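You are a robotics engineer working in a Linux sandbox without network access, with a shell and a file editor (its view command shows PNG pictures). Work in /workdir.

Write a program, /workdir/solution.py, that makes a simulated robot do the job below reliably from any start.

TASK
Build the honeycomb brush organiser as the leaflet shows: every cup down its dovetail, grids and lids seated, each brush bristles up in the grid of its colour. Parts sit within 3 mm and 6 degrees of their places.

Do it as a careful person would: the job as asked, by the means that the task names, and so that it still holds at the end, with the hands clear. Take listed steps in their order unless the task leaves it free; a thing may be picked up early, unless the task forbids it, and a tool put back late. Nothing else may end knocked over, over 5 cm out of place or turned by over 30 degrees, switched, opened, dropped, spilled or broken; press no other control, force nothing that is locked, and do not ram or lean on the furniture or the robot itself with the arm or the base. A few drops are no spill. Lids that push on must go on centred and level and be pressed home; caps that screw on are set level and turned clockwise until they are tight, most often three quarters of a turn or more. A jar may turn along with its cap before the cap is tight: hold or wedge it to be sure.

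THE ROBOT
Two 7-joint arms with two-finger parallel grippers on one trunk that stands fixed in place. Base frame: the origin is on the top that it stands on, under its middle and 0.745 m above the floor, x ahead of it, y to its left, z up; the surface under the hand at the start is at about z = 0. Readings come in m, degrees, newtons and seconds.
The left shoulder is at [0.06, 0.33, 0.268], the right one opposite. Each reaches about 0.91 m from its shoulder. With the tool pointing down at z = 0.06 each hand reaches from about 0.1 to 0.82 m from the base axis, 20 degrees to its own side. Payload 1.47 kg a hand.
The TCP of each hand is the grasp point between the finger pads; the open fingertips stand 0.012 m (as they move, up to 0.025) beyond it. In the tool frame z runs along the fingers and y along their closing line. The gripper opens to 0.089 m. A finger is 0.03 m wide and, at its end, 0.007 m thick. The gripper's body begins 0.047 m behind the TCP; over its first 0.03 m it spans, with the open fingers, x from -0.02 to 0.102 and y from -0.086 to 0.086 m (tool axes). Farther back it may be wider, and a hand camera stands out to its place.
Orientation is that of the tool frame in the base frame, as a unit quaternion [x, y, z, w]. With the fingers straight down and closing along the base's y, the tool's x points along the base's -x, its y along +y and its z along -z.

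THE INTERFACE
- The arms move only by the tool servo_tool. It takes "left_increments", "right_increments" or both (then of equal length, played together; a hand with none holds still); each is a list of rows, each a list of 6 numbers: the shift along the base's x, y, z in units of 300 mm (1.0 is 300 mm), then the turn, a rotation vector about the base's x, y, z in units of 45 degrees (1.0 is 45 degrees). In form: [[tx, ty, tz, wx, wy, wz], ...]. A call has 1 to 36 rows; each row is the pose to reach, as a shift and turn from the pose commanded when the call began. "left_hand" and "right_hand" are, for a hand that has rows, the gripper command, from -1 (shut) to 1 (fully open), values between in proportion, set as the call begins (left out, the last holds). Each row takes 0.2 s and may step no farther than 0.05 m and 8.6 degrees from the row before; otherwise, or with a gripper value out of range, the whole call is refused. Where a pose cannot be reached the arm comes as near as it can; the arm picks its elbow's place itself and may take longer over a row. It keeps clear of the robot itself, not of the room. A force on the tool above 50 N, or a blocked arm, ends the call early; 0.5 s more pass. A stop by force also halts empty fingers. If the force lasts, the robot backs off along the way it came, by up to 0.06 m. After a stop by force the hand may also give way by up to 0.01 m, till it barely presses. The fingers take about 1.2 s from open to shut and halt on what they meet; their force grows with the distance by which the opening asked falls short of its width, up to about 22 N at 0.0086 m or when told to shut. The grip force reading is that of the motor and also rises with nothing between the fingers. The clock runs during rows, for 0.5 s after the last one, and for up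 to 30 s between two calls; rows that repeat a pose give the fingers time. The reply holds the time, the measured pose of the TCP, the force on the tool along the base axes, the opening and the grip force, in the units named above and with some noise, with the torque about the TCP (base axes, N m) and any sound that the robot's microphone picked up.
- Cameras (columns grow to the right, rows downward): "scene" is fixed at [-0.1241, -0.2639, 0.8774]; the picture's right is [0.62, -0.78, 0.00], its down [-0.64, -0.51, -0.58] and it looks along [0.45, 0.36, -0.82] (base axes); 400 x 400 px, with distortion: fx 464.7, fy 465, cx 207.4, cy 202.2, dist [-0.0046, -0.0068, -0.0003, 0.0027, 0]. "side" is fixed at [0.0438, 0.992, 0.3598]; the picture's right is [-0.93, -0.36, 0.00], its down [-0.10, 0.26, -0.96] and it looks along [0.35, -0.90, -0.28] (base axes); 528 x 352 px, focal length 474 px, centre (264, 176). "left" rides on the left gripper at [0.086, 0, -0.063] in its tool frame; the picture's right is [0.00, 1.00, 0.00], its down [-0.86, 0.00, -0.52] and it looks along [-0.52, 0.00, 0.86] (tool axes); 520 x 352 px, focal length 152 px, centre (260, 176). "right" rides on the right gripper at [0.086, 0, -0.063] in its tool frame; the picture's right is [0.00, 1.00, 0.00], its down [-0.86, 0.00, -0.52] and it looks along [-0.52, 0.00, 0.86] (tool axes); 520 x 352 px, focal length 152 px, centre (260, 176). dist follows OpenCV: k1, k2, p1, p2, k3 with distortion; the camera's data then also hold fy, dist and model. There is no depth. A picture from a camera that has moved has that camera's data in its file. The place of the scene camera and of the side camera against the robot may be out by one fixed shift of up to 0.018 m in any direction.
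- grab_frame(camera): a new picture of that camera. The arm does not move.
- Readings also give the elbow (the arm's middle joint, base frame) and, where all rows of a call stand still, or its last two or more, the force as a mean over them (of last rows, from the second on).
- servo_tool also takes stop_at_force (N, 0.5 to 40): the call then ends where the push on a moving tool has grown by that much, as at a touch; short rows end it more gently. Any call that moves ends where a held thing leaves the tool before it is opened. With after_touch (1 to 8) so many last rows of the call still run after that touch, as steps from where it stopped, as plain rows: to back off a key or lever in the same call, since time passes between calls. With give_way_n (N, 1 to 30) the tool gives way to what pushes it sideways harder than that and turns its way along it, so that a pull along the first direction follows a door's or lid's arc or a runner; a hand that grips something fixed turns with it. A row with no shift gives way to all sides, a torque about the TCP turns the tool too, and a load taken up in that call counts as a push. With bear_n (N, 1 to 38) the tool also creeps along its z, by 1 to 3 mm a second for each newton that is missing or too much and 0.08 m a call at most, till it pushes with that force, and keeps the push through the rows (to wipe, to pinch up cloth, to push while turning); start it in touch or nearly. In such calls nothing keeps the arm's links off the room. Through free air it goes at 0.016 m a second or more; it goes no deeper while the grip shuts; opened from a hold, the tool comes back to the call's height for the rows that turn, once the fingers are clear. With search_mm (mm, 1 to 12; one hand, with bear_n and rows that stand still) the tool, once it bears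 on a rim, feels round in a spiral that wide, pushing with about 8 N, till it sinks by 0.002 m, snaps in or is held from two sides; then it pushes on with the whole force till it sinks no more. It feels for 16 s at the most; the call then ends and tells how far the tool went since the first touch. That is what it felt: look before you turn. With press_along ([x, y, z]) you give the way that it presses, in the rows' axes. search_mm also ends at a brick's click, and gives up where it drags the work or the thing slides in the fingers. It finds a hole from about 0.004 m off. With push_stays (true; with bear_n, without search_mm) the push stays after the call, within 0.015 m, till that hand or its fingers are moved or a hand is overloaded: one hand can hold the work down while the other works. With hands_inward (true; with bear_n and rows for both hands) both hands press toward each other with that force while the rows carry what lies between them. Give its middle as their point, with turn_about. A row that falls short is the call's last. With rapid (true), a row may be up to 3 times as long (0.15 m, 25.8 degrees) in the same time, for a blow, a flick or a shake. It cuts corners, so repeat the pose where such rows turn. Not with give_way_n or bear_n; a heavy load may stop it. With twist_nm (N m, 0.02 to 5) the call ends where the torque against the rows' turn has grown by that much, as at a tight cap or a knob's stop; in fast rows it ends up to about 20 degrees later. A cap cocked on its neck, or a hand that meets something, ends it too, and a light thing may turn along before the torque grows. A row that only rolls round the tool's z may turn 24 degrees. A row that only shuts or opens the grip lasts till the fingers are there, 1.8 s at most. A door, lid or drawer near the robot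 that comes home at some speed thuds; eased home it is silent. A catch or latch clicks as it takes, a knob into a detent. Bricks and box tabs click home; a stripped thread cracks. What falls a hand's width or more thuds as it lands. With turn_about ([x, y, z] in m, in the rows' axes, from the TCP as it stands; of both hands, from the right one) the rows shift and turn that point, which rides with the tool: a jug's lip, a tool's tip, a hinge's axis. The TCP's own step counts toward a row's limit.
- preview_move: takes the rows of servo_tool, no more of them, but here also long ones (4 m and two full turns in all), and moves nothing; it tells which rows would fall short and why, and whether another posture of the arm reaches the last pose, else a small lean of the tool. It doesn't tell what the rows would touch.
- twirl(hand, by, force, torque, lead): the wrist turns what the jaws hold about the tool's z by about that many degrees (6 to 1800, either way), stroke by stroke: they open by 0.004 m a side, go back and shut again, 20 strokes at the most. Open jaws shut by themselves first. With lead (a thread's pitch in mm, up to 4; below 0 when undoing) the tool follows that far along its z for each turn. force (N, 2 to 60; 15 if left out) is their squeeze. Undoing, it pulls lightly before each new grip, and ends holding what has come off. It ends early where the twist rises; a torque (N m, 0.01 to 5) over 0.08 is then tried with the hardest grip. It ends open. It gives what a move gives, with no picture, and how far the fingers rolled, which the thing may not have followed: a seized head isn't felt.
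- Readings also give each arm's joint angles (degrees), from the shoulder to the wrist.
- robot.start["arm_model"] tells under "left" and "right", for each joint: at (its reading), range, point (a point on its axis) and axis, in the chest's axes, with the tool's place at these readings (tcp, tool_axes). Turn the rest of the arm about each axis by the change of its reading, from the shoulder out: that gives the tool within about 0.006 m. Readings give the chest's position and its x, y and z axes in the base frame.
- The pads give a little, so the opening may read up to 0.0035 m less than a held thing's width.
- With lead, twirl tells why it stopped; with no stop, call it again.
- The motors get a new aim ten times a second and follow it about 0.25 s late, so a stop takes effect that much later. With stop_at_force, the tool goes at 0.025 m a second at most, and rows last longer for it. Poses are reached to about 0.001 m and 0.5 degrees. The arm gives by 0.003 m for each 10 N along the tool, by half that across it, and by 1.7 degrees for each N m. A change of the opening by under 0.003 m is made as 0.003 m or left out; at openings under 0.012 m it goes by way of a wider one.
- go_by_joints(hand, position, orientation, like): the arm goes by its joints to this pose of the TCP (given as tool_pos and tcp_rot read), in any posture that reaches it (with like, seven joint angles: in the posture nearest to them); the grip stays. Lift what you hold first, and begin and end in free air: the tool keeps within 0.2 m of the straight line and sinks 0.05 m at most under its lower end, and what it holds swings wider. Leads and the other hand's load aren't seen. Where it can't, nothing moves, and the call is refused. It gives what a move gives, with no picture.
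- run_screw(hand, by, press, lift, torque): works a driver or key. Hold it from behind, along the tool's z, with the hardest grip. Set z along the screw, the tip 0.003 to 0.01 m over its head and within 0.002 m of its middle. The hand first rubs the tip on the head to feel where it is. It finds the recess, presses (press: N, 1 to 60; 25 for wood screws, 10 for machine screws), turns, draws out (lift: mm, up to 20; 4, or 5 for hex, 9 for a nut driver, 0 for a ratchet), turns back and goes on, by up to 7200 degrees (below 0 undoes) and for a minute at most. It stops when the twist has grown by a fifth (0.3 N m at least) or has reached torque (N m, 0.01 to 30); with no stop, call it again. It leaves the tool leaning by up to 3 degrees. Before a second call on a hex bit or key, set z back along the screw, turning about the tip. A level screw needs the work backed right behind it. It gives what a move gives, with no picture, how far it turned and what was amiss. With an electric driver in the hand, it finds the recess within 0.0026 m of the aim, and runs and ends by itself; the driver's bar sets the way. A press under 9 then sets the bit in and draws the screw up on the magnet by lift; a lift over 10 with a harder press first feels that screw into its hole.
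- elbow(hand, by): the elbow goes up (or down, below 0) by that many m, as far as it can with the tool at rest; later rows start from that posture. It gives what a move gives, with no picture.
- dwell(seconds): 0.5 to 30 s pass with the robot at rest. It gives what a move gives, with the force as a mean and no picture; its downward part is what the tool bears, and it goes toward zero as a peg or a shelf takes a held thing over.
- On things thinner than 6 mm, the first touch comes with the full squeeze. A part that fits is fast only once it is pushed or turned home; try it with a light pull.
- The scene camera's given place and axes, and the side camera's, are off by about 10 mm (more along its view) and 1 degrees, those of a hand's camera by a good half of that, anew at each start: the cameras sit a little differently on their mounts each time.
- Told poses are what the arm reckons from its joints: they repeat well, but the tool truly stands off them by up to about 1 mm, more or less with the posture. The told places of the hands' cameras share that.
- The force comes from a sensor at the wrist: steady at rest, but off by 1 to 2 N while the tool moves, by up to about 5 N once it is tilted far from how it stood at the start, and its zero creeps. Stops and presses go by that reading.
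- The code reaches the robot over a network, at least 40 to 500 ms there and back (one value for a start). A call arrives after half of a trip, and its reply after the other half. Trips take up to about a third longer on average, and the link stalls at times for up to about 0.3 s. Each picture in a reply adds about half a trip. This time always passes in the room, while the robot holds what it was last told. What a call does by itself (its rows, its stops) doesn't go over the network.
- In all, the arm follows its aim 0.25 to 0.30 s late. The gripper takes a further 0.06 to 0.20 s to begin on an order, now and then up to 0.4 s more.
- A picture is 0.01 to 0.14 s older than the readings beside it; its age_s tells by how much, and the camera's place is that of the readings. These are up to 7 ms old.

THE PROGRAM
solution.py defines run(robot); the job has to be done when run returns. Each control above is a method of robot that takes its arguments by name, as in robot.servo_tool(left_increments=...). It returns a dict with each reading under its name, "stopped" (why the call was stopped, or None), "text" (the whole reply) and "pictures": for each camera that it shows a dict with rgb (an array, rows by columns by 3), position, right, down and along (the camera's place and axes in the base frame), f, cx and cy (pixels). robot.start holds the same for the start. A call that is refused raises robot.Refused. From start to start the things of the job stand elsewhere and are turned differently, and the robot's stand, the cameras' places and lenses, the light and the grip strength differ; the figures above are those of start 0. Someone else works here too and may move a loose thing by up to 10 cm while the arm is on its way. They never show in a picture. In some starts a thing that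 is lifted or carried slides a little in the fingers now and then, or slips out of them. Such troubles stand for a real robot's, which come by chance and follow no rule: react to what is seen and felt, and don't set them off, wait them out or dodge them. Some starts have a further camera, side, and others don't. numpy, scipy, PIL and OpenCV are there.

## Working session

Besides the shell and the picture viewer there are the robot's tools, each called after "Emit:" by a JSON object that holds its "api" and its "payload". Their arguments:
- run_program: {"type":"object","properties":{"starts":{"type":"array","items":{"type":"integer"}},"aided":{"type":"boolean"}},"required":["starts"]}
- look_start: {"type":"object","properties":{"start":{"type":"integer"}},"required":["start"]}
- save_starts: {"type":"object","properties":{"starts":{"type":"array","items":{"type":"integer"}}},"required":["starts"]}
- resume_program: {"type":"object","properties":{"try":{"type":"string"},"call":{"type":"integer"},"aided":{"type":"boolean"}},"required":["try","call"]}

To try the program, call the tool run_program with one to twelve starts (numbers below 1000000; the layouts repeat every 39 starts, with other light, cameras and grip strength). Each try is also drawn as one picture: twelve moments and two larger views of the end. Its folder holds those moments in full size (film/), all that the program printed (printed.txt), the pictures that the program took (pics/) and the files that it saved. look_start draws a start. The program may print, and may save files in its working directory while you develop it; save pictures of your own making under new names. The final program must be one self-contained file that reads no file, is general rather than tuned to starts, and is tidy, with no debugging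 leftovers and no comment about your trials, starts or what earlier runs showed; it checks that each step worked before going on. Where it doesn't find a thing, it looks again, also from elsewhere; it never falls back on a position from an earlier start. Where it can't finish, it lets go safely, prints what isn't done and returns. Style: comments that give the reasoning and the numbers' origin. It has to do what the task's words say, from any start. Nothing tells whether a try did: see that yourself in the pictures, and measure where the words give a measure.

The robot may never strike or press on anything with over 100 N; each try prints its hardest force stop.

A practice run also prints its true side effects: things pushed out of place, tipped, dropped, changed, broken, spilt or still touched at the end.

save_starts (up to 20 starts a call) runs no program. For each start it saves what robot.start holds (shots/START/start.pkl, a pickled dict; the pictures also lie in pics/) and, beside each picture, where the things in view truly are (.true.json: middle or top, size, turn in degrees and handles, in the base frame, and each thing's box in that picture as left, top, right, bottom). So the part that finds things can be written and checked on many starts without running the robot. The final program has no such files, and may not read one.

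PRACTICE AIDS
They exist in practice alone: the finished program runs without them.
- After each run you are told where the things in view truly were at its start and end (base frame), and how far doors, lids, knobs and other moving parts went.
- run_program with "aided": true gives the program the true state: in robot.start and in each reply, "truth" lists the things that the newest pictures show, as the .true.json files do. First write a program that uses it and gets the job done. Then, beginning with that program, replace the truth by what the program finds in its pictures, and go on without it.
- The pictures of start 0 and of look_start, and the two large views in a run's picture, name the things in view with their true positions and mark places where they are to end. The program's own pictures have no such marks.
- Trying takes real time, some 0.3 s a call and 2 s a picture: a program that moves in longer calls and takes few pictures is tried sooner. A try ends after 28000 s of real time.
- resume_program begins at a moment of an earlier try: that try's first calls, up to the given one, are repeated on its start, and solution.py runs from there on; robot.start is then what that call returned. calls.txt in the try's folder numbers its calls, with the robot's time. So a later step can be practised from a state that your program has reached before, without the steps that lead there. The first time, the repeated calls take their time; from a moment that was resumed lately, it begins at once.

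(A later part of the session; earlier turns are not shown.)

```bash
cd /workdir && cat src/c_vision.py src/d_arm.py
```

```text
# ----------------------------------------------------------------------------
# Vision: a thing is found by laying its shape over the edges in the pictures.
# ----------------------------------------------------------------------------
# Colours against the table's white, in logarithms so that shade changes only the last trait:
# the range of hue (0 is red, 90 blue), of its strength, and of lightness.
ANY = (-180, 180)
PALETTE = {"pink": ((-35, 18), (0.13, 2), ANY), "tan": ((-75, -45), (0.1, 0.42), ANY),
           "green": ((-168, -95), (0.08, 2), ANY), "purple": ((15, 80), (0.18, 2), ANY),
           "copper": ((-66, -35), (0.3, 2), ANY), "warm": ((-75, -25), (0.12, 2), ANY),
           "white": (ANY, (0, 0.1), (-0.85, 2)), "dark grey": (ANY, (0, 0.2), (-4, -0.35)),
           "black": (ANY, (0, 0.35), (-4, -0.8))}


class View:
    """One picture of a hand camera."""

    def __init__(self, picture, arm):
        axes = np.array([picture["right"], picture["down"], picture["along"]]).T
        self.told = pose(picture["position"], Rotation.from_matrix(axes).as_matrix())
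        self.tool = self.told @ inverse(MOUNT)
        self.arm, self.hand = arm, hand_shape(arm.gap)
        self.rgb = np.ascontiguousarray(picture["rgb"], np.uint8)
        self.focal = float(picture["f"])
        self.centre = np.array([picture["cx"], picture["cy"]]) - 0.5   # pixel middles lie on whole numbers
        self.size = np.array(self.rgb.shape[1::-1])
        self.fields = {}

    @property
    def camera(self):
        return self.told @ self.arm.camera_error

    @property
    def tones(self):
        """The picture, smoothed against grain; the root makes edges in shade count like those in light."""
        return self.cached("tones", lambda: cv2.GaussianBlur(16 * np.sqrt(self.rgb + np.float32(8)), (0, 0), 0.6))

    def cached(self, key, make):
        if key not in self.fields:
            self.fields[key] = make()
        return self.fields[key]

    def pixels(self, points):
        """Where points, given in the camera's frame, lie in the picture."""
        return points[..., :2] / np.maximum(points[..., 2:], 1e-3) * self.focal + self.centre

    def shows(self, points, others=()):
        """Which points of the room are in the picture, hidden neither by the hand nor by others."""
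        camera = self.camera
        local = apply(inverse(camera), points)
        spots = self.pixels(local)
        clear = (local[:, 2] > 0.02) & np.all((spots > 3) & (spots < self.size - 4), axis=1)
        for shape, place in [(self.hand, self.tool), *others]:
            if not clear.any():
                break
            back = inverse(place)
            eye, ends = apply(back, camera[:3, 3]), apply(back, points[clear])
            rays = ends - eye
            share = np.clip(rays @ (shape.middle - eye) / (rays * rays).sum(axis=1), 0, 1)
            if np.linalg.norm(eye + rays * share[:, None] - shape.middle, axis=1).min() < shape.reach:
                clear[clear] = ~shape.hides(eye, ends)
        return clear

    def visible_edges(self, shape, place, others=()):
        marks = shape.edges(apply(inverse(place), self.camera[:3, 3]))
        return marks[self.shows(apply(place, marks[:, :3]), [(shape, place), *others])]

    def match(self, marks, to_camera, span):
        """Look across each mark, span pixels either way, for the picture's edge.

        Gives the edge's offset, how clear it is (0 to 1), the mark's weight, and how the
        offset changes with the twelve numbers of to_camera.
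        """
        points = apply(to_camera, marks[:, :3])
        spots = self.pixels(points)
        along = self.pixels(points + marks[:, 3:6] @ to_camera[:3, :3].T * 1e-3) - spots
        scale = np.linalg.norm(along, axis=1) + 1e-9
        along /= scale[:, None]
        across = along[:, ::-1] * (1, -1)
        steps = np.arange(-span - 1, span + 1.01, 0.5)
        line = spots[:, None] + across[:, None] * steps[:, None]
        profile = sum(cv2.remap(self.tones, (line + k * along[:, None]).astype(np.float32), None, cv2.INTER_CUBIC,
                                borderMode=cv2.BORDER_REPLICATE) for k in (-1, 0, 1)) / 3
        slope = np.linalg.norm(profile[:, 2:] - profile[:, :-2], axis=2)
        before, here, after = slope[:, :-2], slope[:, 1:-1], slope[:, 2:]
        offsets = steps[2:-2] + 0.25 * (after - before) / np.maximum(2 * here - before - after, 1e-6)
        # Grain alone gives slopes of about 2 a pixel; an edge counts half at 6.
        clarity = ((here >= before) & (here > after)) * here ** 2 / (here ** 2 + 6.0 ** 2)
        best = np.arange(len(marks)), (clarity * np.exp(-2 * (steps[2:-2] / span) ** 2)).argmax(axis=1)
        depth = np.maximum(points[:, 2:], 1e-3)
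        rate = np.hstack([across, -(across * points[:, :2]).sum(axis=1, keepdims=True) / depth]) * self.focal / depth
        rate = rate[:, :, None] * np.hstack([marks[:, :3], np.ones((len(marks), 1))])[:, None]
        # Marks are about 4 mm apart: those that crowd closer than 3 pixels share their weight.
        weight = marks[:, 6] * np.minimum(1, scale * 4 / 3)
        return np.where(clarity[best] > 0, offsets[best], 0), clarity[best], weight, rate.reshape(-1, 12)

    def edge_field(self, blur):
        """Edge directions, as doubled angles so that dark to light equals light to dark, spread by blur."""
        def make():
            dx, dy = (cv2.Sobel(self.tones, cv2.CV_32F, *order, scale=1 / 8) for order in ((1, 0), (0, 1)))
            power = (dx * dx + dy * dy).sum(axis=2) + 6.0 ** 2
            field = np.dstack([(dy * dy - dx * dx).sum(axis=2) / power, -2 * (dx * dy).sum(axis=2) / power])
            field = cv2.GaussianBlur(field * self.open_part()[..., None], (0, 0), blur)
            return np.dstack([field, self.open_part()])
        return self.cached(("edges", blur), make)

    def open_part(self):
        """1 where the picture shows the room and 0 where it shows the hand."""
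        def make():
            spots = np.dstack(np.meshgrid(np.arange(1.5, self.size[0], 4), np.arange(1.5, self.size[1], 4)))
            rays = np.dstack([(spots - self.centre) / self.focal, np.ones(spots.shape[:2])]).reshape(-1, 3)
            lens = MOUNT @ self.arm.camera_error
            hidden = self.hand.hides(lens[:3, 3], apply(lens, rays)).reshape(spots.shape[:2])
            hidden = ndimage.binary_dilation(hidden)
            return cv2.resize(np.float32(~hidden), tuple(self.size), interpolation=cv2.INTER_NEAREST)
        return self.cached("open", make)

    def painted(self, colour):
        """1 where the picture has a colour of the palette, -1 where it has not, 0 on the hand."""
        def classify():
            pixels = self.rgb[self.open_part() > 0][::7].astype(np.float32) + 1
            grey = pixels[pixels.max(axis=1) < 1.3 * pixels.min(axis=1)]
            grey = grey if len(grey) > 100 else pixels
            level = grey.sum(axis=1)
            white = np.median(grey[level >= np.percentile(level, 60)], axis=0)     # the table
            red, green, blue = cv2.split(np.log(cv2.GaussianBlur(self.rgb / white, (0, 0), 0.7) + 0.03))
            traits = (np.degrees(np.arctan2(blue - green, red - green)), np.hypot(blue - green, red - green),
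                      (red + green + blue) / 3)
            inside = {name: np.all([(low <= trait) & (trait <= high) for trait, (low, high) in zip(traits, bounds)],
                                   axis=0) for name, bounds in PALETTE.items()}
            return {name: np.int8((2 * mask - 1) * self.open_part()) for name, mask in inside.items()}
        return self.cached("palette", classify)[colour]

    def colour_votes(self, points, colour):
        """The same at points of the room, with 0 for those outside the picture."""
        spots = np.round(self.pixels(apply(inverse(self.camera), points))).astype(int)
        within = np.all((spots >= 0) & (spots < self.size), axis=-1)
        return self.painted(colour)[spots[..., 1] * within, spots[..., 0] * within] * within

    def nearness(self, points):
        """How much this view counts at the points: less and less beyond 0.2 m."""
        return np.float32(np.minimum(1, 0.2 / np.linalg.norm(points - self.camera[:3, 3], axis=-1)) ** 3)


class Fit:
    """How a shape lies over the pictures: its pose, the share of its visible edges that the
    pictures bear out, and how much of it was visible (in marks)."""

    def __init__(self, place, support, seen):
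        self.pose, self.support, self.seen = place, support, seen


def adjust(terms, slack, spans):
    """Least squares on the distances from marks to the pictures' edges.

    terms: (view, marks, function from the unknowns to the marks' frame in the camera's)
    slack: how far each unknown is expected to lie from 0
    spans: how many pixels far to look for edges, round by round
    """
    unknowns, steps = np.zeros(len(slack)), np.eye(len(slack)) * 0.01
    prior = np.diag(0.5 / np.square(slack))     # edges are good to about 0.7 pixels, as neighbours err alike
    terms = [term for term in terms if len(term[1])]
    for span in spans if terms else ():
        rows = []
        for view, marks, frame in terms:
            now = frame(unknowns)
            offset, clarity, weight, rate = view.match(marks, now, span)
            change = np.array([(frame(unknowns + step) - now)[:3].ravel() for step in steps]).T / 0.01
            rows.append(np.column_stack([offset, clarity * weight, rate @ change]))
        rows = np.vstack(rows)
        offset, weight, jacobian, move = rows[:, 0], rows[:, 1], rows[:, 2:], np.zeros(len(slack))
        for _ in range(4):
            robust = weight / (1 + ((offset - jacobian @ move) / (0.25 * span)) ** 2)
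            move = np.linalg.solve(jacobian.T @ (jacobian * robust[:, None]) + prior,
                                   jacobian.T @ (robust * offset) - prior @ unknowns)
        unknowns = unknowns + move
    return unknowns


def judge(shape, place, views, others=(), edges=None):
    borne = seen = 0.0
    for view in views:
        marks = view.visible_edges(shape, place, others) if edges is None else edges(view)
        if len(marks):
            offset, clarity, weight, _ = view.match(marks, inverse(view.camera) @ place, 2)
            borne += (weight * clarity * np.exp(-(offset / 0.8) ** 2)).sum()
            seen += weight.sum()
    return Fit(place, borne / max(seen, 1e-6), seen)


# Slack in millimetres and degrees along and about a thing's own axes.
FREE = (8, 8, 8, 10, 10, 10)
ON_TABLE = (8, 8, 0.01, 0.01, 0.01, 8)
WIDE, NARROW = (5, 4, 3, 2, 2, 1.5), (3, 2, 1.5, 1.5)


def refine(shape, place, views, others=(), slack=FREE, spans=WIDE, pivot=None):
    """Settle a rough pose onto the pictures' edges. The slack counts from pivot, a pose in the shape's frame."""
    pivot = shift(*shape.middle) if pivot is None else pivot
    start, back = place @ pivot, inverse(pivot)
    terms = [(view, view.visible_edges(shape, place, others),
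              lambda x, first=inverse(view.camera) @ start: first @ nudge(x) @ back) for view in views]
    return judge(shape, start @ nudge(adjust(terms, slack, spans)) @ back, views, others)


def sweep(view, marks, places, blur):
    """Lay marks, already turned, at many places of the room: the same marks at all, or its own at each.

    Gives for each place the agreement with the picture's edges and the weight of the marks in sight.
    """
    back, marks = np.float32(inverse(view.camera)), np.float32(marks)
    points, along = (marks[..., k:k + 3] @ back[:3, :3].T for k in (0, 3))
    origins = apply(back, np.float32(places))
    x, y, z = (origins[:, k, None] + points[..., k] for k in range(3))
    z = np.maximum(z, 1e-3)
    x, y = x / z, y / z
    dx, dy = along[..., 0] - x * along[..., 2], along[..., 1] - y * along[..., 2]
    centre = np.float32(view.centre)
    found = cv2.remap(view.edge_field(blur), x * view.focal + centre[0], y * view.focal + centre[1], cv2.INTER_LINEAR)
    agreement = (found[..., 0] * (dx * dx - dy * dy) + found[..., 1] * 2 * dx * dy) / (dx * dx + dy * dy + 1e-6)
    return (agreement * marks[..., 6]).sum(axis=1), (found[..., 2] * marks[..., 6]).sum(axis=1)


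def search(marks_for, turns, places, views, blur=1.5):
    """Try every turn at every place; give each place's best score and the turn that has it.

    marks_for(view, turn) gives the marks to try, about the point that is to lie at the place.
    Views count the more the nearer they are and the more of the marks they show.
    """
    scores = np.zeros((len(turns), len(places)), np.float32)
    nearness = [view.nearness(places) for view in views]
    for row, turn in zip(scores, turns):
        total = np.full(len(places), 2.0, np.float32)     # keeps a few stray marks from scoring high
        for view, near in zip(views, nearness):
            marks = marks_for(view, turn)
            if len(marks) and near.max() > 0.05:
                marks = np.hstack([marks[:, :3] @ turn.T, marks[:, 3:6] @ turn.T, marks[:, 6:]])
                agreement, weight = sweep(view, marks, places, blur)
                row += agreement * near
                total += weight * near
        row /= total
    return scores.max(axis=0), scores.argmax(axis=0)


def lattice(low, high, step):
    axes = [np.linspace(a, b, int(round((b - a) / step)) + 1) for a, b in zip(low, high)]
    return np.array(np.meshgrid(*axes)).reshape(3, -1).T


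def peaks(scores, places, apart, most):
    """Indices of the best places that lie at least apart from each other."""
    scores, found = scores.copy(), []
    while len(found) < most and scores.max(initial=0) > 0:
        found.append(scores.argmax())
        scores[np.linalg.norm(places - places[found[-1]], axis=1) < apart] = 0
    return found


# ----------------------------------------------------------------------------
# The arms.
# ----------------------------------------------------------------------------
class Setback(Exception):
    """A step did not work; the job looks again and tries anew."""


class Unreachable(Setback):
    """The arm cannot get there in the posture chosen."""


def hand_pose(place, camera_side, pitch=0.0):
    """The tool pointing down, its camera toward the heading camera_side; pitch lifts the camera's side."""
    return pose(place, rotation((0, 0, camera_side)) @ rotation((180, 0, 0)) @ rotation((0, pitch, 0)))


def between(a, b, share):
    return pose(a[:3, 3] + (b[:3, 3] - a[:3, 3]) * share,
                rotation(rotvec_of(b[:3, :3] @ a[:3, :3].T) * share) @ a[:3, :3])


class Arm:
    def __init__(self, robot, name):
        self.robot, self.name = robot, name
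        model = robot.start["arm_model"][name]
        chest = pose(robot.start["chest position"], np.array(robot.start["chest axes"]).T)
        self.zero, self.limits = np.array(model["at"]), np.array(model["range"])
        self.points = apply(chest, model["point"])
        self.axes = np.array([unit(chest[:3, :3] @ axis) for axis in model["axis"]])
        self.home = chest @ pose(model["tcp"], Rotation.from_matrix(np.array(model["tool_axes"]).T).as_matrix())
        self.shoulder = self.points[0]
        self.camera_error = np.eye(4)
        self.held = self.grasp = None
        self.take(robot.start)
        self.aim = self.tool

    def take(self, reply):
        self.tool = pose(reply[self.name + "_tool_pos"], Rotation.from_quat(reply[self.name + "_tcp_rot"]).as_matrix())
        self.joints = np.array(reply[self.name + "_joint angles"], float)
        self.gap = reply[self.name + "_finger_gap"]
        self.force = np.array(reply[self.name + "_wrist_force"])
        return reply["stopped"]

    # Kinematics, used to choose postures and to foresee where the links pass.
    def forward(self, joints):
        """The tool's pose, and a point on each joint's axis with that axis."""
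        turn, offset, points, axes = np.eye(3), np.zeros(3), [], []
        for point, axis, angle in zip(self.points, self.axes, joints - self.zero):
            points.append(turn @ point + offset)
            axes.append(turn @ axis)
            turn = turn @ rotation(axis * angle)
            offset = points[-1] - turn @ point
        return pose(offset, turn) @ self.home, np.array(points), np.array(axes)

    def links(self, joints):
        """The tool's pose, and points along the middle of foot and upper arm, and of forearm and wrist."""
        tool, points, axes = self.forward(joints)
        forearm = points[4] + axes[4] * (axes[4] @ (points[3] - points[4]))
        return (tool, np.vstack([np.linspace(self.shoulder * (1, 1, 0), self.shoulder, 8), np.linspace(*points[1:3], 8)]),
                np.vstack([points[3], np.linspace(forearm, points[4], 8), tool[:3, 3] - np.outer((0.2, 0.25), tool[:3, 2])]))

    def solve(self, goal, joints):
        """Joint angles near the given ones that reach goal, with the third (the elbow's swing) kept."""
        joints, free = np.array(joints, float), [0, 1, 3, 4, 5, 6]
        for _ in range(25):
            tool, points, axes = self.forward(joints)
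            turn = cv2.Rodrigues(goal[:3, :3] @ tool[:3, :3].T)[0].ravel()
            error = np.concatenate([goal[:3, 3] - tool[:3, 3], 0.2 * turn])     # a radian counts as 0.2 m
            if np.linalg.norm(error) < 3e-4:
                return joints
            jacobian = np.vstack([np.cross(axes, tool[:3, 3] - points).T, 0.2 * axes.T])[:, free]
            step = np.degrees(jacobian.T @ np.linalg.solve(jacobian @ jacobian.T + 1e-5 * np.eye(6), error))
            joints[free] += step * min(1, 30 / np.abs(step).max())
        return None

    def allows(self, joints):
        return (joints is not None and np.all(joints > self.limits[:, 0] + 4) and np.all(joints < self.limits[:, 1] - 4)
                and joints[3] > 35)     # the elbow well short of straight

    @property
    def turned_over(self):
        return self.joints[5] < 0

    def postures(self, goal, over=False):
        """Postures that reach goal, elbow up first, then swung aside. With the wrist turned over,
        the arm reaches closest to its own foot."""
        wrist = goal[:3, 3] - 0.247 * goal[:3, 2] - self.shoulder
        if np.linalg.norm(wrist) > 0.72:
            return
        sense, out = np.sign(self.axes[0, 2]), bearing(wrist)
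        roll = -sense * (bearing(turn_onto(goal[:3, 2], -UP) @ goal[:3, 0]) - out)
        for swing in (45, -45, 20, -20) if over else (0, 25, -25, 55, -55):
            joints = self.solve(goal, [sense * out, -20, swing, 130, 180 * over, 70 - 140 * over, roll + 180 * over])
            if joints is not None and self.allows(wrap(joints)) and wrap(joints[5]) * (1 - 2 * over) > 12:
                yield wrap(joints)

    # Motion.
    def rows(self, poses):
        return [[*((p[:3, 3] - self.aim[:3, 3]) / 0.3), *(rotvec_of(p[:3, :3] @ self.aim[:3, :3].T) / 45)]
                for p in poses]

    def servo(self, poses, **options):
        try:
            stopped = self.take(self.robot.servo_tool(**{self.name + "_increments": self.rows(poses)}, **options))
        except self.robot.Refused as refusal:
            raise Setback("the %s hand's move was refused: %s" % (self.name, refusal))
        # After a stop, or short of its aim, the robot counts the next rows from about where the tool is.
        distance, angle = gap_between(self.tool, poses[-1])
        self.aim = self.tool if stopped or distance > 0.002 or angle > 1.5 else poses[-1]
        return stopped

    def line(self, goal, speed):
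        distance, angle = gap_between(self.aim, goal)
        count = int(np.clip(np.ceil(max(distance / (0.2 * speed), angle / 7)), 1, 35))
        return [between(self.aim, goal, k / count) for k in range(1, count + 1)]

    def glide(self, goal, speed=0.15):
        """Go straight through free air and come to rest."""
        for _ in range(3):
            if self.servo(self.line(goal, speed) + [goal]):
                raise Setback("the %s hand was stopped on its way" % self.name)
            if self.aim is goal:
                return
        raise Unreachable("the %s hand falls short of its goal" % self.name)

    def settle(self, goal):
        """Go to a goal close by, and make good what the tool rests off it."""
        for _ in range(2):
            if gap_between(self.tool, goal)[0] > 0.0004:
                self.aim = self.tool
                self.glide(goal, 0.03)

    def probe(self, goal, force, speed=0.025, **options):
        """Go straight until the push has grown by force. Gives the distance left to go."""
        start = self.aim
        if self.servo(self.line(goal, speed), stop_at_force=force, **options) and not options:
            # After a touch the next rows count from the line, as far along as the tool got.
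            way = goal[:3, 3] - start[:3, 3]
            self.aim = between(start, goal, (self.tool[:3, 3] - start[:3, 3]) @ way / (way @ way))
        return gap_between(self.tool, goal)[0]

    def can_follow(self, poses):
        return "would fall short" not in self.robot.preview_move(**{self.name + "_increments": self.rows(poses)})["text"]

    def swing(self, goal, joints, splits=2):
        """Go by the joints into a chosen posture; if the robot finds no way, in two halves."""
        try:
            reply = self.robot.go_by_joints(hand=self.name, position=goal[:3, 3].tolist(), like=joints.tolist(),
                                            orientation=Rotation.from_matrix(goal[:3, :3]).as_quat().tolist())
        except self.robot.Refused as refusal:
            if not splits:
                raise Unreachable("the %s arm cannot swing there: %s" % (self.name, refusal))
            halfway = (self.joints + joints) / 2
            self.swing(self.forward(halfway)[0], halfway, splits - 1)
            return self.swing(goal, joints, splits - 1)
        stopped = self.take(reply)
        self.aim = self.tool if stopped or gap_between(self.tool, goal)[0] > 0.003 else goal
        if stopped:
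            raise Setback("the %s arm was stopped in its swing" % self.name)

    def set_gap(self, width):
        self.servo([self.aim], **{self.name + "_hand": float(np.clip(2 * width / FULL_OPENING - 1, -1, 1))})

    def look(self):
        # The tool rests up to 1 mm off its aim. Counting the next rows from where it is cancels that.
        self.aim = self.tool
        return View(self.robot.grab_frame(camera=self.name)["pictures"][self.name], self)
```

```bash
cd /workdir && cat tools/lib.py tools/dry.py tools/dryall.sh tools/ends.py tools/rec.py tools/brief.sh; ls runs | tail -20
```

```text
import sys,glob,pickle,json,numpy as np,os
sys.path.insert(0,'/workdir/tools')
np.set_printoptions(precision=3,suppress=True,linewidth=200)
from show import load
for _f in sorted(glob.glob('/workdir/src/*.py')):
    exec(compile(open(_f).read(),_f,'exec'),globals())
class Fake:
    class Refused(Exception): pass
    def __init__(s,start): s.start=start
def replay(d):
    C=load(d); rb=Fake(C[0][2]); A={n:Arm(rb,n) for n in('left','right')}; V=[]
    for i,(n,k,r) in enumerate(C):
        if 'left_tool_pos' in r:
            for a in A.values(): a.take(r)
        for c,p in (r.get('pictures') or {}).items():
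            if c in A: v=View(p,A[c]); v.n=i; V.append(v)
    return C,A,V
def ray(v,px):
    c=v.camera; return c[:3,3],c[:3,:3]@np.array([*((np.array(px)-v.centre)/v.focal),1])
def tri(obs):
    M=np.zeros((3,3));b=np.zeros(3)
    for o,d in obs:
        d=d/np.linalg.norm(d);P=np.eye(3)-np.outer(d,d);M+=P;b+=P@o
    return np.linalg.solve(M,b)
def montage(ims,out,nc=3,s=1):
    ims=[cv2.resize(np.ascontiguousarray(i),None,fx=s,fy=s,interpolation=cv2.INTER_CUBIC) if s!=1 else i for i in ims]
    H=max(i.shape[0] for i in ims);W=max(i.shape[1] for i in ims)
    ims=[cv2.copyMakeBorder(i,0,H-i.shape[0],0,W-i.shape[1],0) for i in ims]
    nc=min(nc,len(ims))
    while len(ims)%nc: ims.append(ims[0]*0)
    cv2.imwrite(out,np.vstack([np.hstack(ims[k:k+nc]) for k in range(0,len(ims),nc)])[...,::-1])
def truth(start):
    return start['truth']
def draw(v,items,s=2,others=()):
    im=cv2.resize(v.rgb,None,fx=s,fy=s,interpolation=cv2.INTER_CUBIC)
    for k,(shape,T) in enumerate(items):
        m=v.visible_edges(shape,T,[o for o in items if o[1] is not T]+list(others))
        px=(v.pixels(apply(inverse(v.camera)@T,m[:,:3]))+.5)*s-.5
        for p in px: cv2.circle(im,(int(p[0]*16),int(p[1]*16)),12,((255,0,0),(0,200,255),(255,255,0),(0,255,0))[k%4],-1,cv2.LINE_AA,4)
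    return im
def survey(s,d=None,verbose=False):
    C,A,V=replay(d or f'runs/006_start{s}')
    S=np.array([t for t in C[0][2]['truth'] if 'stand' in t['name']][0]['centre'])*[1,1,0]
    stand=None
    for a in A.values():
        sg=[]
        for v in V:
            if v.arm is a and np.linalg.norm((v.camera[:3,3]-S)[:2])<.2:
                f=find_stand([v],S,.02)
                if f: sg.append((v,f.pose))
        first=stand is None
        if first: stand=upright(np.mean([p[:3,3] for _,p in sg],0)*[1,1,0],yaw_of(sg[0][1]))
        f=calibrate(a,sg,stand,10 if first else .7)
        if verbose: print(s,a.name,len(sg),'sup %.2f'%f.support,(f.pose[:3,3]-S)*1000,a.camera_error[:3,3]*1000,rotvec_of(a.camera_error))
        if first: stand=f.pose
    return C,A,V,stand
NAMES={'tall':'tall','medium':'medium','low':'low','lid':'lid','black brush grid':'black grid','purple brush grid':'purple grid','black eye':'black brush','purple cheek':'purple brush','stand':'stand'}
def kind_of(t): return [v for k,v in NAMES.items() if k in t['name']][0]
def compare(W,tr,verbose=True):
    bad=0
    for t in tr:
        k=kind_of(t); c=[th for th in W.of_kind(k)]
        if not c: print('   MISSING',k); bad+=1; continue
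        def cen(th): return apply(th.pose,(.003 if k in CUPS else 0,0,th.shape.middle[2]))
        th=min(c,key=lambda th:np.linalg.norm(cen(th)-t['centre'])); e=(cen(th)-t['centre'])*1000
        per={'lid':60,'stand':60}.get(k,120 if 'grid' in k else 360)
        dy=wrap(bearing(th.pose[:3,0])-t['yaw']-(180 if k in CUPS else 0),per) if k not in BRUSHES else 0
        flag=np.linalg.norm(e)>2.5 or abs(dy)>4 or abs(tilt_of(th.pose)-t['tilt'])>3
        bad+=flag
        if flag or verbose: print('  ','!!' if flag else '  ',k,e.round(1),'yaw %.0f tilt %.0f/%d'%(dy,tilt_of(th.pose),t['tilt']),th.rail_votes.round(0) if k in CUPS else '')
    return bad
def resurvey(d,upto=None):
    """calibrated views of a job's run"""
    C,A,V=replay(d); S=np.array([t for t in C[0][2]['truth'] if 'stand' in t['name']][0]['centre'])*[1,1,0] if 'truth' in C[0][2] else None
    import re
    for l in open(d+'/printed.txt'):
        m=re.search(r'calibrated (\w+) .*\((.*) y(.*) t0\) d\((.*)\|(.*)\)',l)
        if m:
            A[m[1]].camera_error=nudge([*map(float,m[4].split()),*map(float,m[5].split())])
            if m[1]=='left': stand=like_turn(upright([*map(float,m[2].split())],float(m[3])),spin(z=-90))
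    t=0
    for i,(n,k,r) in enumerate(C):
        t=r.get('time',t)
        for v in V:
            if v.n==i: v.t=t
    return C,A,[v for v in V if v.n>0],stand
def job_at(d,t):
    """the job's state at the last picture before time t"""
    C=load(d); J=Job(Fake(C[0][2])); last=None
    for n,k,r in C:
        if r.get('time',0)>t: break
        if 'left_tool_pos' in r:
            for a in J.arms: a.take(r); a.aim=a.tool
        if 'snap' in r: last=(k['camera'],r['snap']); [a for a in J.arms if a.name==k['camera']][0].camera_error=r['snap']['err']
    name,s=last; W=J.world; J.busy=arm=[a for a in J.arms if a.name==name][0]
    for k,p,b in s['things']:
        th=W.add(k,p); th.built=b; th.rail_votes[0]=30
        if k=='stand': W.stand=th
    J.steps=leaflet_steps(W.stand)
    for sl in J.slots():
        if sl.base.thing:
            c=[th for th in W.of_kind(sl.kind) if th.built and not th.slot and np.linalg.norm((th.pose-sl.pose)[:3,3])<.007]
            if c: sl.seat(c[0])
    if s['held']:
        arm.held=W.add(s['held'],arm.tool@inverse(s['grasp'])); g=min(GRASPS[s['held']],key=lambda g:np.abs(g.tool-s['grasp']).sum())
        arm.grasp=copy.copy(g); arm.grasp.tool,arm.grasp.taken=s['grasp'],s['taken']
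    W.place_rack()
    return J
def why(P,arm,thing,place,grasp,gap,space,over):
    tool=place@grasp.tool; backed=tool@shift(z=-grasp.stand_off)
    if lowest(tool, grasp.width) < np.clip(apply(place, thing.shape.skin)[:, 2].min(), 0, BOARD_TOP): return 'low'
    room=min(space.round_hand(s,gap,.007) for s in [tool, between(tool, backed, 0.5), backed, lifted(tool, 0.02), lifted(tool, 0.05), lifted(backed, 0.04)])
    poses=[tool, backed, P.above(tool, gap, space, load_of(thing, grasp)), P.above(lifted(backed, 0.04), gap, space)]
    o=[]
    for j in arm.postures(poses[0],over):
        ch=[arm.solve(g,j) for g in poses]
        o.append('j%d:'%j[2]+'/'.join('lim' if not arm.allows(l) else 'str' if l[3]<=42 else '%.0f'%(1000*P.body_slack(arm,l,gap,space)) for l in ch))
    return 'room %.1f %s'%(room*1000,' '.join(o))
from lib import *
import time
def world_from_truth(s):
    T={}
    for f in glob.glob(f'shots/{s}/pics/*.true.json'):
        for t in json.load(open(f))['things']: T[(t['name'],tuple(t['centre']))]=t
    W=World()
    for t in T.values():
        k=kind_of(t); c=np.array(t['centre'])
        if k=='stand': W.stand=W.add(k,like_turn(upright(c*[1,1,0],t['yaw']),spin(z=-90))); continue
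        P=upright(c,t['yaw']+(180 if k in CUPS else 0))@shift(-.003 if k in CUPS else 0,0,-SHAPES[k].middle[2])
        if t['tilt']>40: P[2,3]=0
        W.add(k,P)
    W.place_rack(); W.missing=lambda k:0
    xs=[apply(t.pose,t.shape.skin)[:,0].max() for t in W.things]
    W.add('leaflet',pose((max(.5,max(xs)+.005),.22,0),rotation((0,30,0))))
    return W
def dry(s,W=None,verbose=True):
    st=pickle.load(open(f'shots/{s}/start.pkl','rb')); J=Job(Fake(st)); 
    J.world=W=W or world_from_truth(s); P=J.planner; P.world=W
    for a in J.arms: a.joints=P.rests[a].joints; a.tool=P.rests[a].tool
    busy=J.arms[0]; steps=leaflet_steps(W.stand); t0=time.process_time(); out=[]; travel=0
    def go(a,goal,near):
        nonlocal travel
        q=a.solve(goal,near); r=a.allows(q) and P.route(a,goal,q)
        if not r: out.append('NOROUTE(%s %s->%s)'%(a.allows(q),a.joints.round().tolist(),None if q is None else q.round().tolist())); globals()['LAST']=(P,a,goal,q,a.joints.copy(),a.tool.copy(),a.held,a.grasp); os.environ.get('STOP') and 1/0
        else:
            travel+=sum(np.abs(x-y).max() for x,y in zip([a.joints]+r,r))
            if len(r)>1: out.append('[%d]'%len(r))
        a.joints,a.tool=q,goal
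    for sl in (sl for st in steps for sl in P.order(st)):
        parts=W.loose(sl.kind)
        if not parts:
            parts=[W.add(sl.kind,upright((.35,.75,0) if sl.kind in CUPS else (.22,-.08,.008) if sl.kind in COVERS else (.3,-.3,.008),17*s))]
        way=P.transfer(parts,sl.targets(),busy)
        if not way:
            out.append('NOPLAN '+sl.kind); th=parts[0]; th.pose=sl.pose; sl.seat(th); continue
        th,g,a,k,b=way; arm=a.arm
        if arm is not busy: go(busy,P.rests[busy].tool,P.rests[busy].joints); busy=arm
        arm.gap=g.opening
        go(arm,P.above(lifted(a.tool@shift(z=-g.stand_off),.04),g.opening,P.space()),a.joints)
        arm.held,arm.grasp=th,g; arm.gap=g.width
        arm.tool=P.above(a.tool,g.width,P.space(th),load_of(th,g)); arm.joints=arm.solve(arm.tool,a.joints)
        go(arm,P.above(b.tool,g.width,P.space(th),load_of(th,g)),b.joints)
        arm.held=None; th.pose=sl.pose; sl.seat(th)
        arm.tool=P.above(b.tool@shift(z=-g.stand_off),g.width,P.space()); arm.joints=arm.solve(arm.tool,b.joints)
        out.append('%s%s:%.1f/%.1f/%.1f%s%s'%(sl.kind[:2],arm.name[0].upper(),g.cost,a.cost,b.cost,'F'*int(abs(a.joints[4])>100),'f'*int(abs(b.joints[4])>100))+('^' if k and sl.kind in CUPS else ''))
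    print(s,'cpu %.0f travel %.0fs'%(time.process_time()-t0,travel/45),' '.join(out),flush=True)
if __name__=='__main__':
    for s in map(int,sys.argv[1:]): dry(s)
cd /workdir
(./py tools/dry.py 0 1 2 3 4 5 6 7 8 9 10 11 12 13 14 15 16 17 18 19 > /tmp/d1.txt 2>&1 &  ./py tools/dry.py 20 21 22 23 24 25 26 27 28 29 30 31 32 33 34 35 36 37 38 > /tmp/d2.txt 2>&1; wait); cat /tmp/d1.txt /tmp/d2.txt | awk '{s=$1" "$3" "$5; n=0; for(i=6;i<=NF;i++){ if($i ~ /NO|F|f/ || $i ~ /:[1-9]/) {s=s" "$i; n++}}; if(n) print s}' | cut -c1-200
from lib import *
def mouth_shape(kind):
    shape,h=Shape(),CUP_HEIGHT[kind]
    shape.ring(hexagon(MOUTH),h,5)
    shape.posts(hexagon(MOUTH),h-.03,h,4)
    shape.skin+=[(0,0,0),(0,0,h)]
    return shape.done()
M={k:mouth_shape(k) for k in CUPS}
def cues(kind,P,v,others):
    out=[]; h=CUP_HEIGHT[kind]
    for E in (P,P@shift(z=h)@spin(x=180)):
        c=apply(E,UP*h); r=v.camera[:3,3]-c; cos=unit(r)@E[:3,2]
        if cos<.1 or not v.shows(c[None]+E[:3,2]*.001,others)[0]: out.append(None); continue
        f=judge(M[kind],E,[v],[(PLAIN_CUPS[kind],E),*others])
        def tone(p): 
            s=v.pixels(apply(inverse(v.camera),apply(E,p))); return cv2.remap(cv2.GaussianBlur(v.rgb.astype(np.float32),(0,0),.5),np.float32(s[None]),None,cv2.INTER_LINEAR)[0].mean(1)
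        inner=tone(np.array([(*p,h) for p in polygon(.012,6)]+[(0,0,h)])); rim=tone(np.array([(*p,h) for p in polygon(.02425,6)]))
        out.append('d%.2f cos%.2f sup %.2f/%2d in %3d rim %3d r%.2f'%(np.linalg.norm(r),cos,f.support,f.seen,np.median(inner),np.median(rim),np.median(inner)/np.median(rim)))
    return out
if __name__=='__main__':
  d=sys.argv[1]; t0,t1=map(float,sys.argv[2:4]); C,A,V,stand=resurvey(d); J=job_at(d,float(sys.argv[4]))
  for th in J.world.loose(*CUPS):
    if len(sys.argv)>5 or tilt_of(th.pose)>30:
        print(th.kind,show(th.pose))
        for v in V:
            if t0<=v.t<=t1 and np.linalg.norm(v.camera[:3,3]-th.middle)<.34:
                c=cues(th.kind,th.pose,v,J.world.bodies(th))
                if any(c): print('  ',v.t,'mouth:',c[0],'| foot:',c[1])


# ---- development only: record every call ----
import pickle as _pk, time as _tm, traceback as _tb
_NAMES={'tall':'tall','medium':'medium','low':'low','lid':'lid','black brush grid':'black grid','purple brush grid':'purple grid','black eye':'black brush','purple cheek':'purple brush','stand':'stand'}
def _kind(t): return ([v for k,v in _NAMES.items() if k in t['name']]+[None])[0]
def _centre(kind,place): return apply(place,(.0031 if kind in CUPS else 0,0,SHAPES[kind].middle[2]))
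class _Rec:
    def __init__(s,robot):
        s._r=robot; s.start=robot.start; s.Refused=robot.Refused; s.f=open('calls.pkl','wb'); s.n=0; s.t=0; s.truth=None; s.last={}; s.views=[]
        _pk.dump(('start',{},dict(robot.start,pictures={c:dict(p) for c,p in robot.start['pictures'].items()})),s.f)
    def truly(s,thing):
        c=[t for t in s.truth or () if _kind(t)==thing.kind]
        if not c: return ''
        m=_centre(thing.kind,thing.pose); t=min(c,key=lambda t:np.linalg.norm(m-t['centre']))
        e=JOB.busy.tool[:3,:3].T@(np.array(t['centre'])-m)*1000
        return 'TRUE(%.1f %.1f %.1f t%d/%.1f)'%(*e,t['tilt'],tilt_of(thing.pose))
    def __getattr__(s,name):
        def call(**k):
            try: r=getattr(s._r,name)(**k)
            except s.Refused as e:
                _pk.dump((name,k,{'refused':str(e)}),s.f); s.f.flush(); print('   REFUSED',name,str(e)[:300]); raise
            s.n+=1; s.t=r.get('time',s.t); s.truth=r.get('truth',s.truth); extra={}
            if name=='grab_frame':
                a=[a for a in JOB.arms if a.name==k['camera']][0]
                extra['snap']=dict(held=a.held and a.held.kind,grasp=a.held and a.grasp.tool.copy(),taken=a.held and a.grasp.taken.copy(),err=a.camera_error.copy(),
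                    things=[(t.kind,t.pose.copy(),bool(t.slot)) for t in JOB.world.things if t is not a.held and t.kind!='rack'])
                if s.truth: s.views=s.views[-3:]+[s.truth]
            _pk.dump((name,k,dict(r,pictures={c:dict(p) for c,p in (r.get('pictures') or {}).items()},**extra)),s.f); s.f.flush()
            if r.get('stopped') and 'as much as was asked' not in r['stopped']: print('   STOP',s.n,name,r['stopped'][:200])
            for l in r.get('text','').split('\n'):
                if 'sound' in l or 'heard' in l or 'thud' in l: print('   SOUND',s.n,l[:200])
            return r
        return call
    def verdict(s):
        T={(t['name'],tuple(t['centre'])):t for tr in s.views for t in tr}.values()
        st=[t for t in T if _kind(t)=='stand']
        if not st or not JOB.world.stand: return
        P=like_turn(upright(np.array(st[-1]['centre'])*(1,1,0),st[-1]['yaw']),JOB.world.stand.pose); out=[]
        def nominal(slot): return P if slot.base is None else nominal(slot.base)@slot.offset
        for slot in JOB.slots():
            N=nominal(slot); m=_centre(slot.kind,N); c=[t for t in T if _kind(t)==slot.kind]
            if not c: out.append(slot.kind+'?'); continue
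            t=min(c,key=lambda t:np.linalg.norm(m-t['centre'])); e=(t['centre']-m)*1000
            dy=0 if slot.kind in BRUSHES else wrap(t['yaw']-yaw_of(N)-180*(slot.kind in CUPS),slot.period)
            out.append('%s %.1f,%.0f t%d y%.0f'%(''.join(w[0] for w in slot.kind.split()) if ' ' in slot.kind else slot.kind[:2],np.hypot(*e[:2]),e[2],t['tilt'],dy))
        print('VERDICT',' | '.join(out))
_run=run
def run(robot):
    t=_tm.time(); c=_tm.process_time(); rec=_Rec(robot)
    global DEV; DEV=rec
    try: _run(rec); rec.verdict()
    except SystemError: print('DEV ABORT')
    except Exception: print('CRASH',_tb.format_exc())
    finally: print('calls',rec.n,'sim',rec.t,'real',round(_tm.time()-t),'cpu',round(_tm.process_time()-c))
#!/bin/bash
# brief.sh dir : one line per part + setbacks
grep -E "Setback|PICK|search|put down|SOUND|STOP|slid|missing|slipped|entry [0-9]|Not done|ABORT|calls |seated\?" $1/printed.txt | sed -E 's/world stand.*missing/world missing/; s/ grasp \([^y]*/ g(/; s/ to \(.*//' | cut -c1-${2:-120}
016_start5
017_start0
017_start3
017_start5
017_start6
018_start6
019_start0
019_start11
019_start12
019_start2
019_start4
019_start5
019_start7
019_start9
020_start0
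020_start11
020_start2
020_start4
020_start5
020_start9
```

```bash
cd /workdir && tools/brief.sh runs/020_start11 150 | grep -v "brush slide" | head -50; echo; tools/brief.sh runs/020_start9 150 | grep -v "seated?\|brush slide" | head -50
```

```text
62 world missing ['purple grid']
134 world missing []
147 PICK tall (0.416 0.447 0.008 y170 t0) left g(y150 t0) cost 0.3 0.0 0.0 
178 seated? tall 0.76 82 d(-0.5 -0.3 0.7|0.2 -0.4 0.8)
187 PICK tall (0.240 0.313 0.024 y164 t89) left g(y120 t30) cost 2.6 0.3 0.0 
210 put down tall (0.393 0.380 0.000 y180 t0)
231 PICK tall (0.394 0.381 -0.000 y-179 t0) left g(y-30 t0) cost 0.0 0.0 0.6 
Setback: the tall is not between the fingers.
253 world missing []
260 PICK tall (0.392 0.380 0.092 y172 t179) left g(y-60 t120) cost 3.3 0.0 0.0 
279 put down tall (0.424 0.411 0.026 y105 t90)
332 world missing []
Setback: no grasp fits a tall.
368 world missing []
Setback: no grasp fits a tall.
405 world missing []
Setback: no grasp fits a tall.
443 world missing []
Setback: no grasp fits a tall.
481 world missing []
Setback: no grasp fits a tall.
519 world missing []
Setback: no grasp fits a tall.
534 PICK medium (0.371 0.538 0.008 y5 t0) left g(y30 t0) cost 0.0 0.0 1.1 
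563 seated? medium 0.78 50 d(-0.0 -0.4 0.6|-0.4 0.1 0.1)
573 PICK medium (0.429 0.624 0.006 y156 t11) left g(y-30 t0) cost 0.0 0.0 0.8 
602 seated? medium 0.79 69 d(-0.7 1.1 0.3|0.3 -0.5 -0.2)
602 PICK low (0.307 0.627 0.007 y11 t1) left g(y30 t0) cost 0.0 0.0 1.7 
Setback: the low does not go down into its place.
Setback: the low does not go down into its place.
Setback: the low does not go down into its place.
Setback: the low does not go down into its place.
671 put down low (0.448 0.132 0.000 y-45 t0)
683 PICK low (0.451 0.134 0.001 y-44 t0) left g(y30 t0) cost 0.0 0.0 1.7 
713 seated? low 0.69 53 d(-0.3 -0.4 -1.0|0.2 -0.3 0.1)
713 PICK low (0.217 0.630 0.007 y-98 t2) left g(y-30 t0) cost 0.3 0.0 1.0 
742 seated? low 0.77 50 d(0.0 0.3 -0.6|0.2 -0.1 -0.4)
742 PICK lid (0.250 -0.104 0.008 y30 t1) left g(y-90 t0) cost 0.0 0.0 1.0 
775 seated? lid 0.81 41 d(-0.1 0.1 -1.0|1.6 -0.9 -0.1)
775 PICK lid (0.250 0.055 0.007 y90 t1) left g(y-90 t0) cost 0.0 0.0 0.7 
807 seated? lid 0.78 52 d(-0.2 -0.3 0.3|0.5 -0.9 -0.4)
807 PICK lid (0.250 -0.024 0.008 y30 t1) left g(y-90 t0) cost 0.0 0.0 0.5 
838 seated? lid 0.68 44 d(0.4 0.1 -0.2|0.0 -1.3 -0.4)
838 PICK black grid (0.386 0.051 0.008 y30 t0) left g(y-30 t0) cost 0.0 0.3 0.3 
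868 seated? black grid 0.74 68 d(1.3 0.8 0.3|-0.7 -0.5 -0.4)
868 PICK lid (0.312 -0.084 0.009 y30 t1) left g(y180 t15) cost 0.5 0.0 0.3 
899 seated? lid 0.75 53 d(1.1 -0.9 0.1|0.4 -0.5 0.8)
899 PICK black brush (0.365 -0.016 0.007 y2 t1) left g(y180 t35) cost 0.0 0.0 0.2 
933 seated? black brush 0.59 28 d(0.4 -0.3 0.6|-1.1 0.3 0.1)
933 PICK black brush (0.366 -0.105 0.009 y-1 t0) left g(y-120 t35) cost 0.0 0.0 0.0 

61 world missing []
106 PICK tall (0.223 0.382 0.008 y101 t0) left g(y30 t30) cost 0.3 0.2 0.0 
145 PICK tall (0.436 0.400 0.021 y64 t59) left g(y150 t60) cost 1.0 0.1 0.8 
187 PICK medium (0.277 0.472 0.008 y84 t0) left g(y30 t15) cost 0.2 0.6 1.0 F
229 PICK medium (0.363 0.484 0.008 y3 t0) left g(y-30 t0) cost 0.0 0.0 1.4 
273 PICK low (0.381 0.573 0.007 y-137 t0) left g(y-30 t0) cost 0.0 0.6 1.5 F
310 PICK low (0.241 0.583 0.008 y-169 t1) left g(y-30 t0) cost 0.0 0.0 0.0 
328 put down low (0.362 0.288 0.000 y135 t0)
339 PICK low (0.362 0.289 0.001 y135 t0) left g(y-30 t0) cost 0.0 0.0 0.0 
353 put down low (0.362 0.288 0.000 y135 t0)
362 PICK low (0.362 0.288 0.000 y135 t0) left g(y-30 t0) cost 0.0 0.0 0.0 
376 put down low (0.362 0.288 0.000 y135 t0)
385 PICK low (0.362 0.288 0.000 y135 t0) left g(y-30 t0) cost 0.0 0.0 0.0 
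399 put down low (0.362 0.288 0.000 y135 t0)
409 PICK low (0.362 0.287 0.000 y135 t1) left g(y-30 t0) cost 0.0 0.0 0.0 
422 put down low (0.362 0.288 0.000 y135 t0)
423 slid
432 PICK low (0.361 0.289 0.002 y134 t1) left g(y-30 t0) cost 0.0 0.0 0.0 
445 put down low (0.362 0.288 0.000 y135 t0)
455 PICK low (0.361 0.288 0.000 y135 t0) left g(y-30 t0) cost 0.0 0.0 0.0 
469 put down low (0.362 0.288 0.000 y135 t0)
478 PICK low (0.361 0.288 0.000 y136 t1) left g(y-30 t0) cost 0.0 0.0 0.0 
492 put down low (0.362 0.288 0.000 y135 t0)
503 PICK low (0.362 0.288 0.000 y135 t0) left g(y-30 t0) cost 0.0 0.0 0.0 
516 put down low (0.362 0.288 0.000 y135 t0)
526 PICK lid (0.216 0.016 0.007 y121 t21) left g(y180 t15) cost 0.5 0.0 0.7 
558 PICK lid (0.250 -0.076 0.007 y30 t2) left g(y-120 t15) cost 0.5 0.0 0.4 
Setback: the lid is not where it was.
585 world missing []
585 PICK lid (0.276 -0.015 0.007 y32 t2) right g(y-120 t15) cost 0.5 0.0 0.3 
606 slid
620 PICK lid (0.250 -0.156 0.008 y-30 t1) right g(y0 t0) cost 0.0 0.4 0.3 
637 slid
651 PICK black grid (0.370 0.008 0.007 y-146 t1) right g(y120 t0) cost 0.0 0.0 0.3 
684 PICK purple grid (0.370 0.158 -0.001 y110 t1) right g(y-60 t0) cost 0.0 0.0 0.3 
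700 slid
712 PICK black brush (0.366 -0.066 0.008 y-1 t0) right g(y180 t35) cost 0.0 0.0 0.4 
750 PICK black brush (0.365 -0.156 0.010 y13 t0) right g(y-105 t35) cost 0.0 0.0 0.0 
788 PICK purple brush (0.408 -0.157 0.010 y-8 t0) right g(y-60 t35) cost 0.0 0.0 0.7 
828 PICK purple brush (0.366 -0.111 0.010 y-0 t0) left g(y180 t35) cost 0.0 0.0 0.6 
872 PICK purple brush (0.409 -0.067 0.007 y-2 t1) left g(y180 t35) cost 0.0 0.0 0.7 
904 PICK black brush (0.408 -0.112 0.011 y1 t1) left g(y60 t35) cost 0.0 0.0 0.2 
947 PICK low (0.360 0.289 0.002 y135 t1) left g(y-30 t0) cost 0.0 0.0 0.4 
968 put down low (0.382 0.248 0.000 y135 t0)
980 PICK low (0.383 0.247 0.001 y135 t0) left g(y-30 t0) cost 0.0 0.0 0.4 
995 put down low (0.382 0.248 0.000 y135 t0)
1006 PICK low (0.381 0.248 0.001 y136 t0) left g(y-30 t0) cost 0.0 0.0 0.4 
1022 put down low (0.382 0.248 0.000 y135 t0)
1033 PICK low (0.382 0.247 0.001 y135 t0) left g(y-30 t0) cost 0.0 0.0 0.4 
   STOP 711 servo_tool stopped in row 10 (left hand): the held thing left the tool; the commanded pose is now the measured one
```

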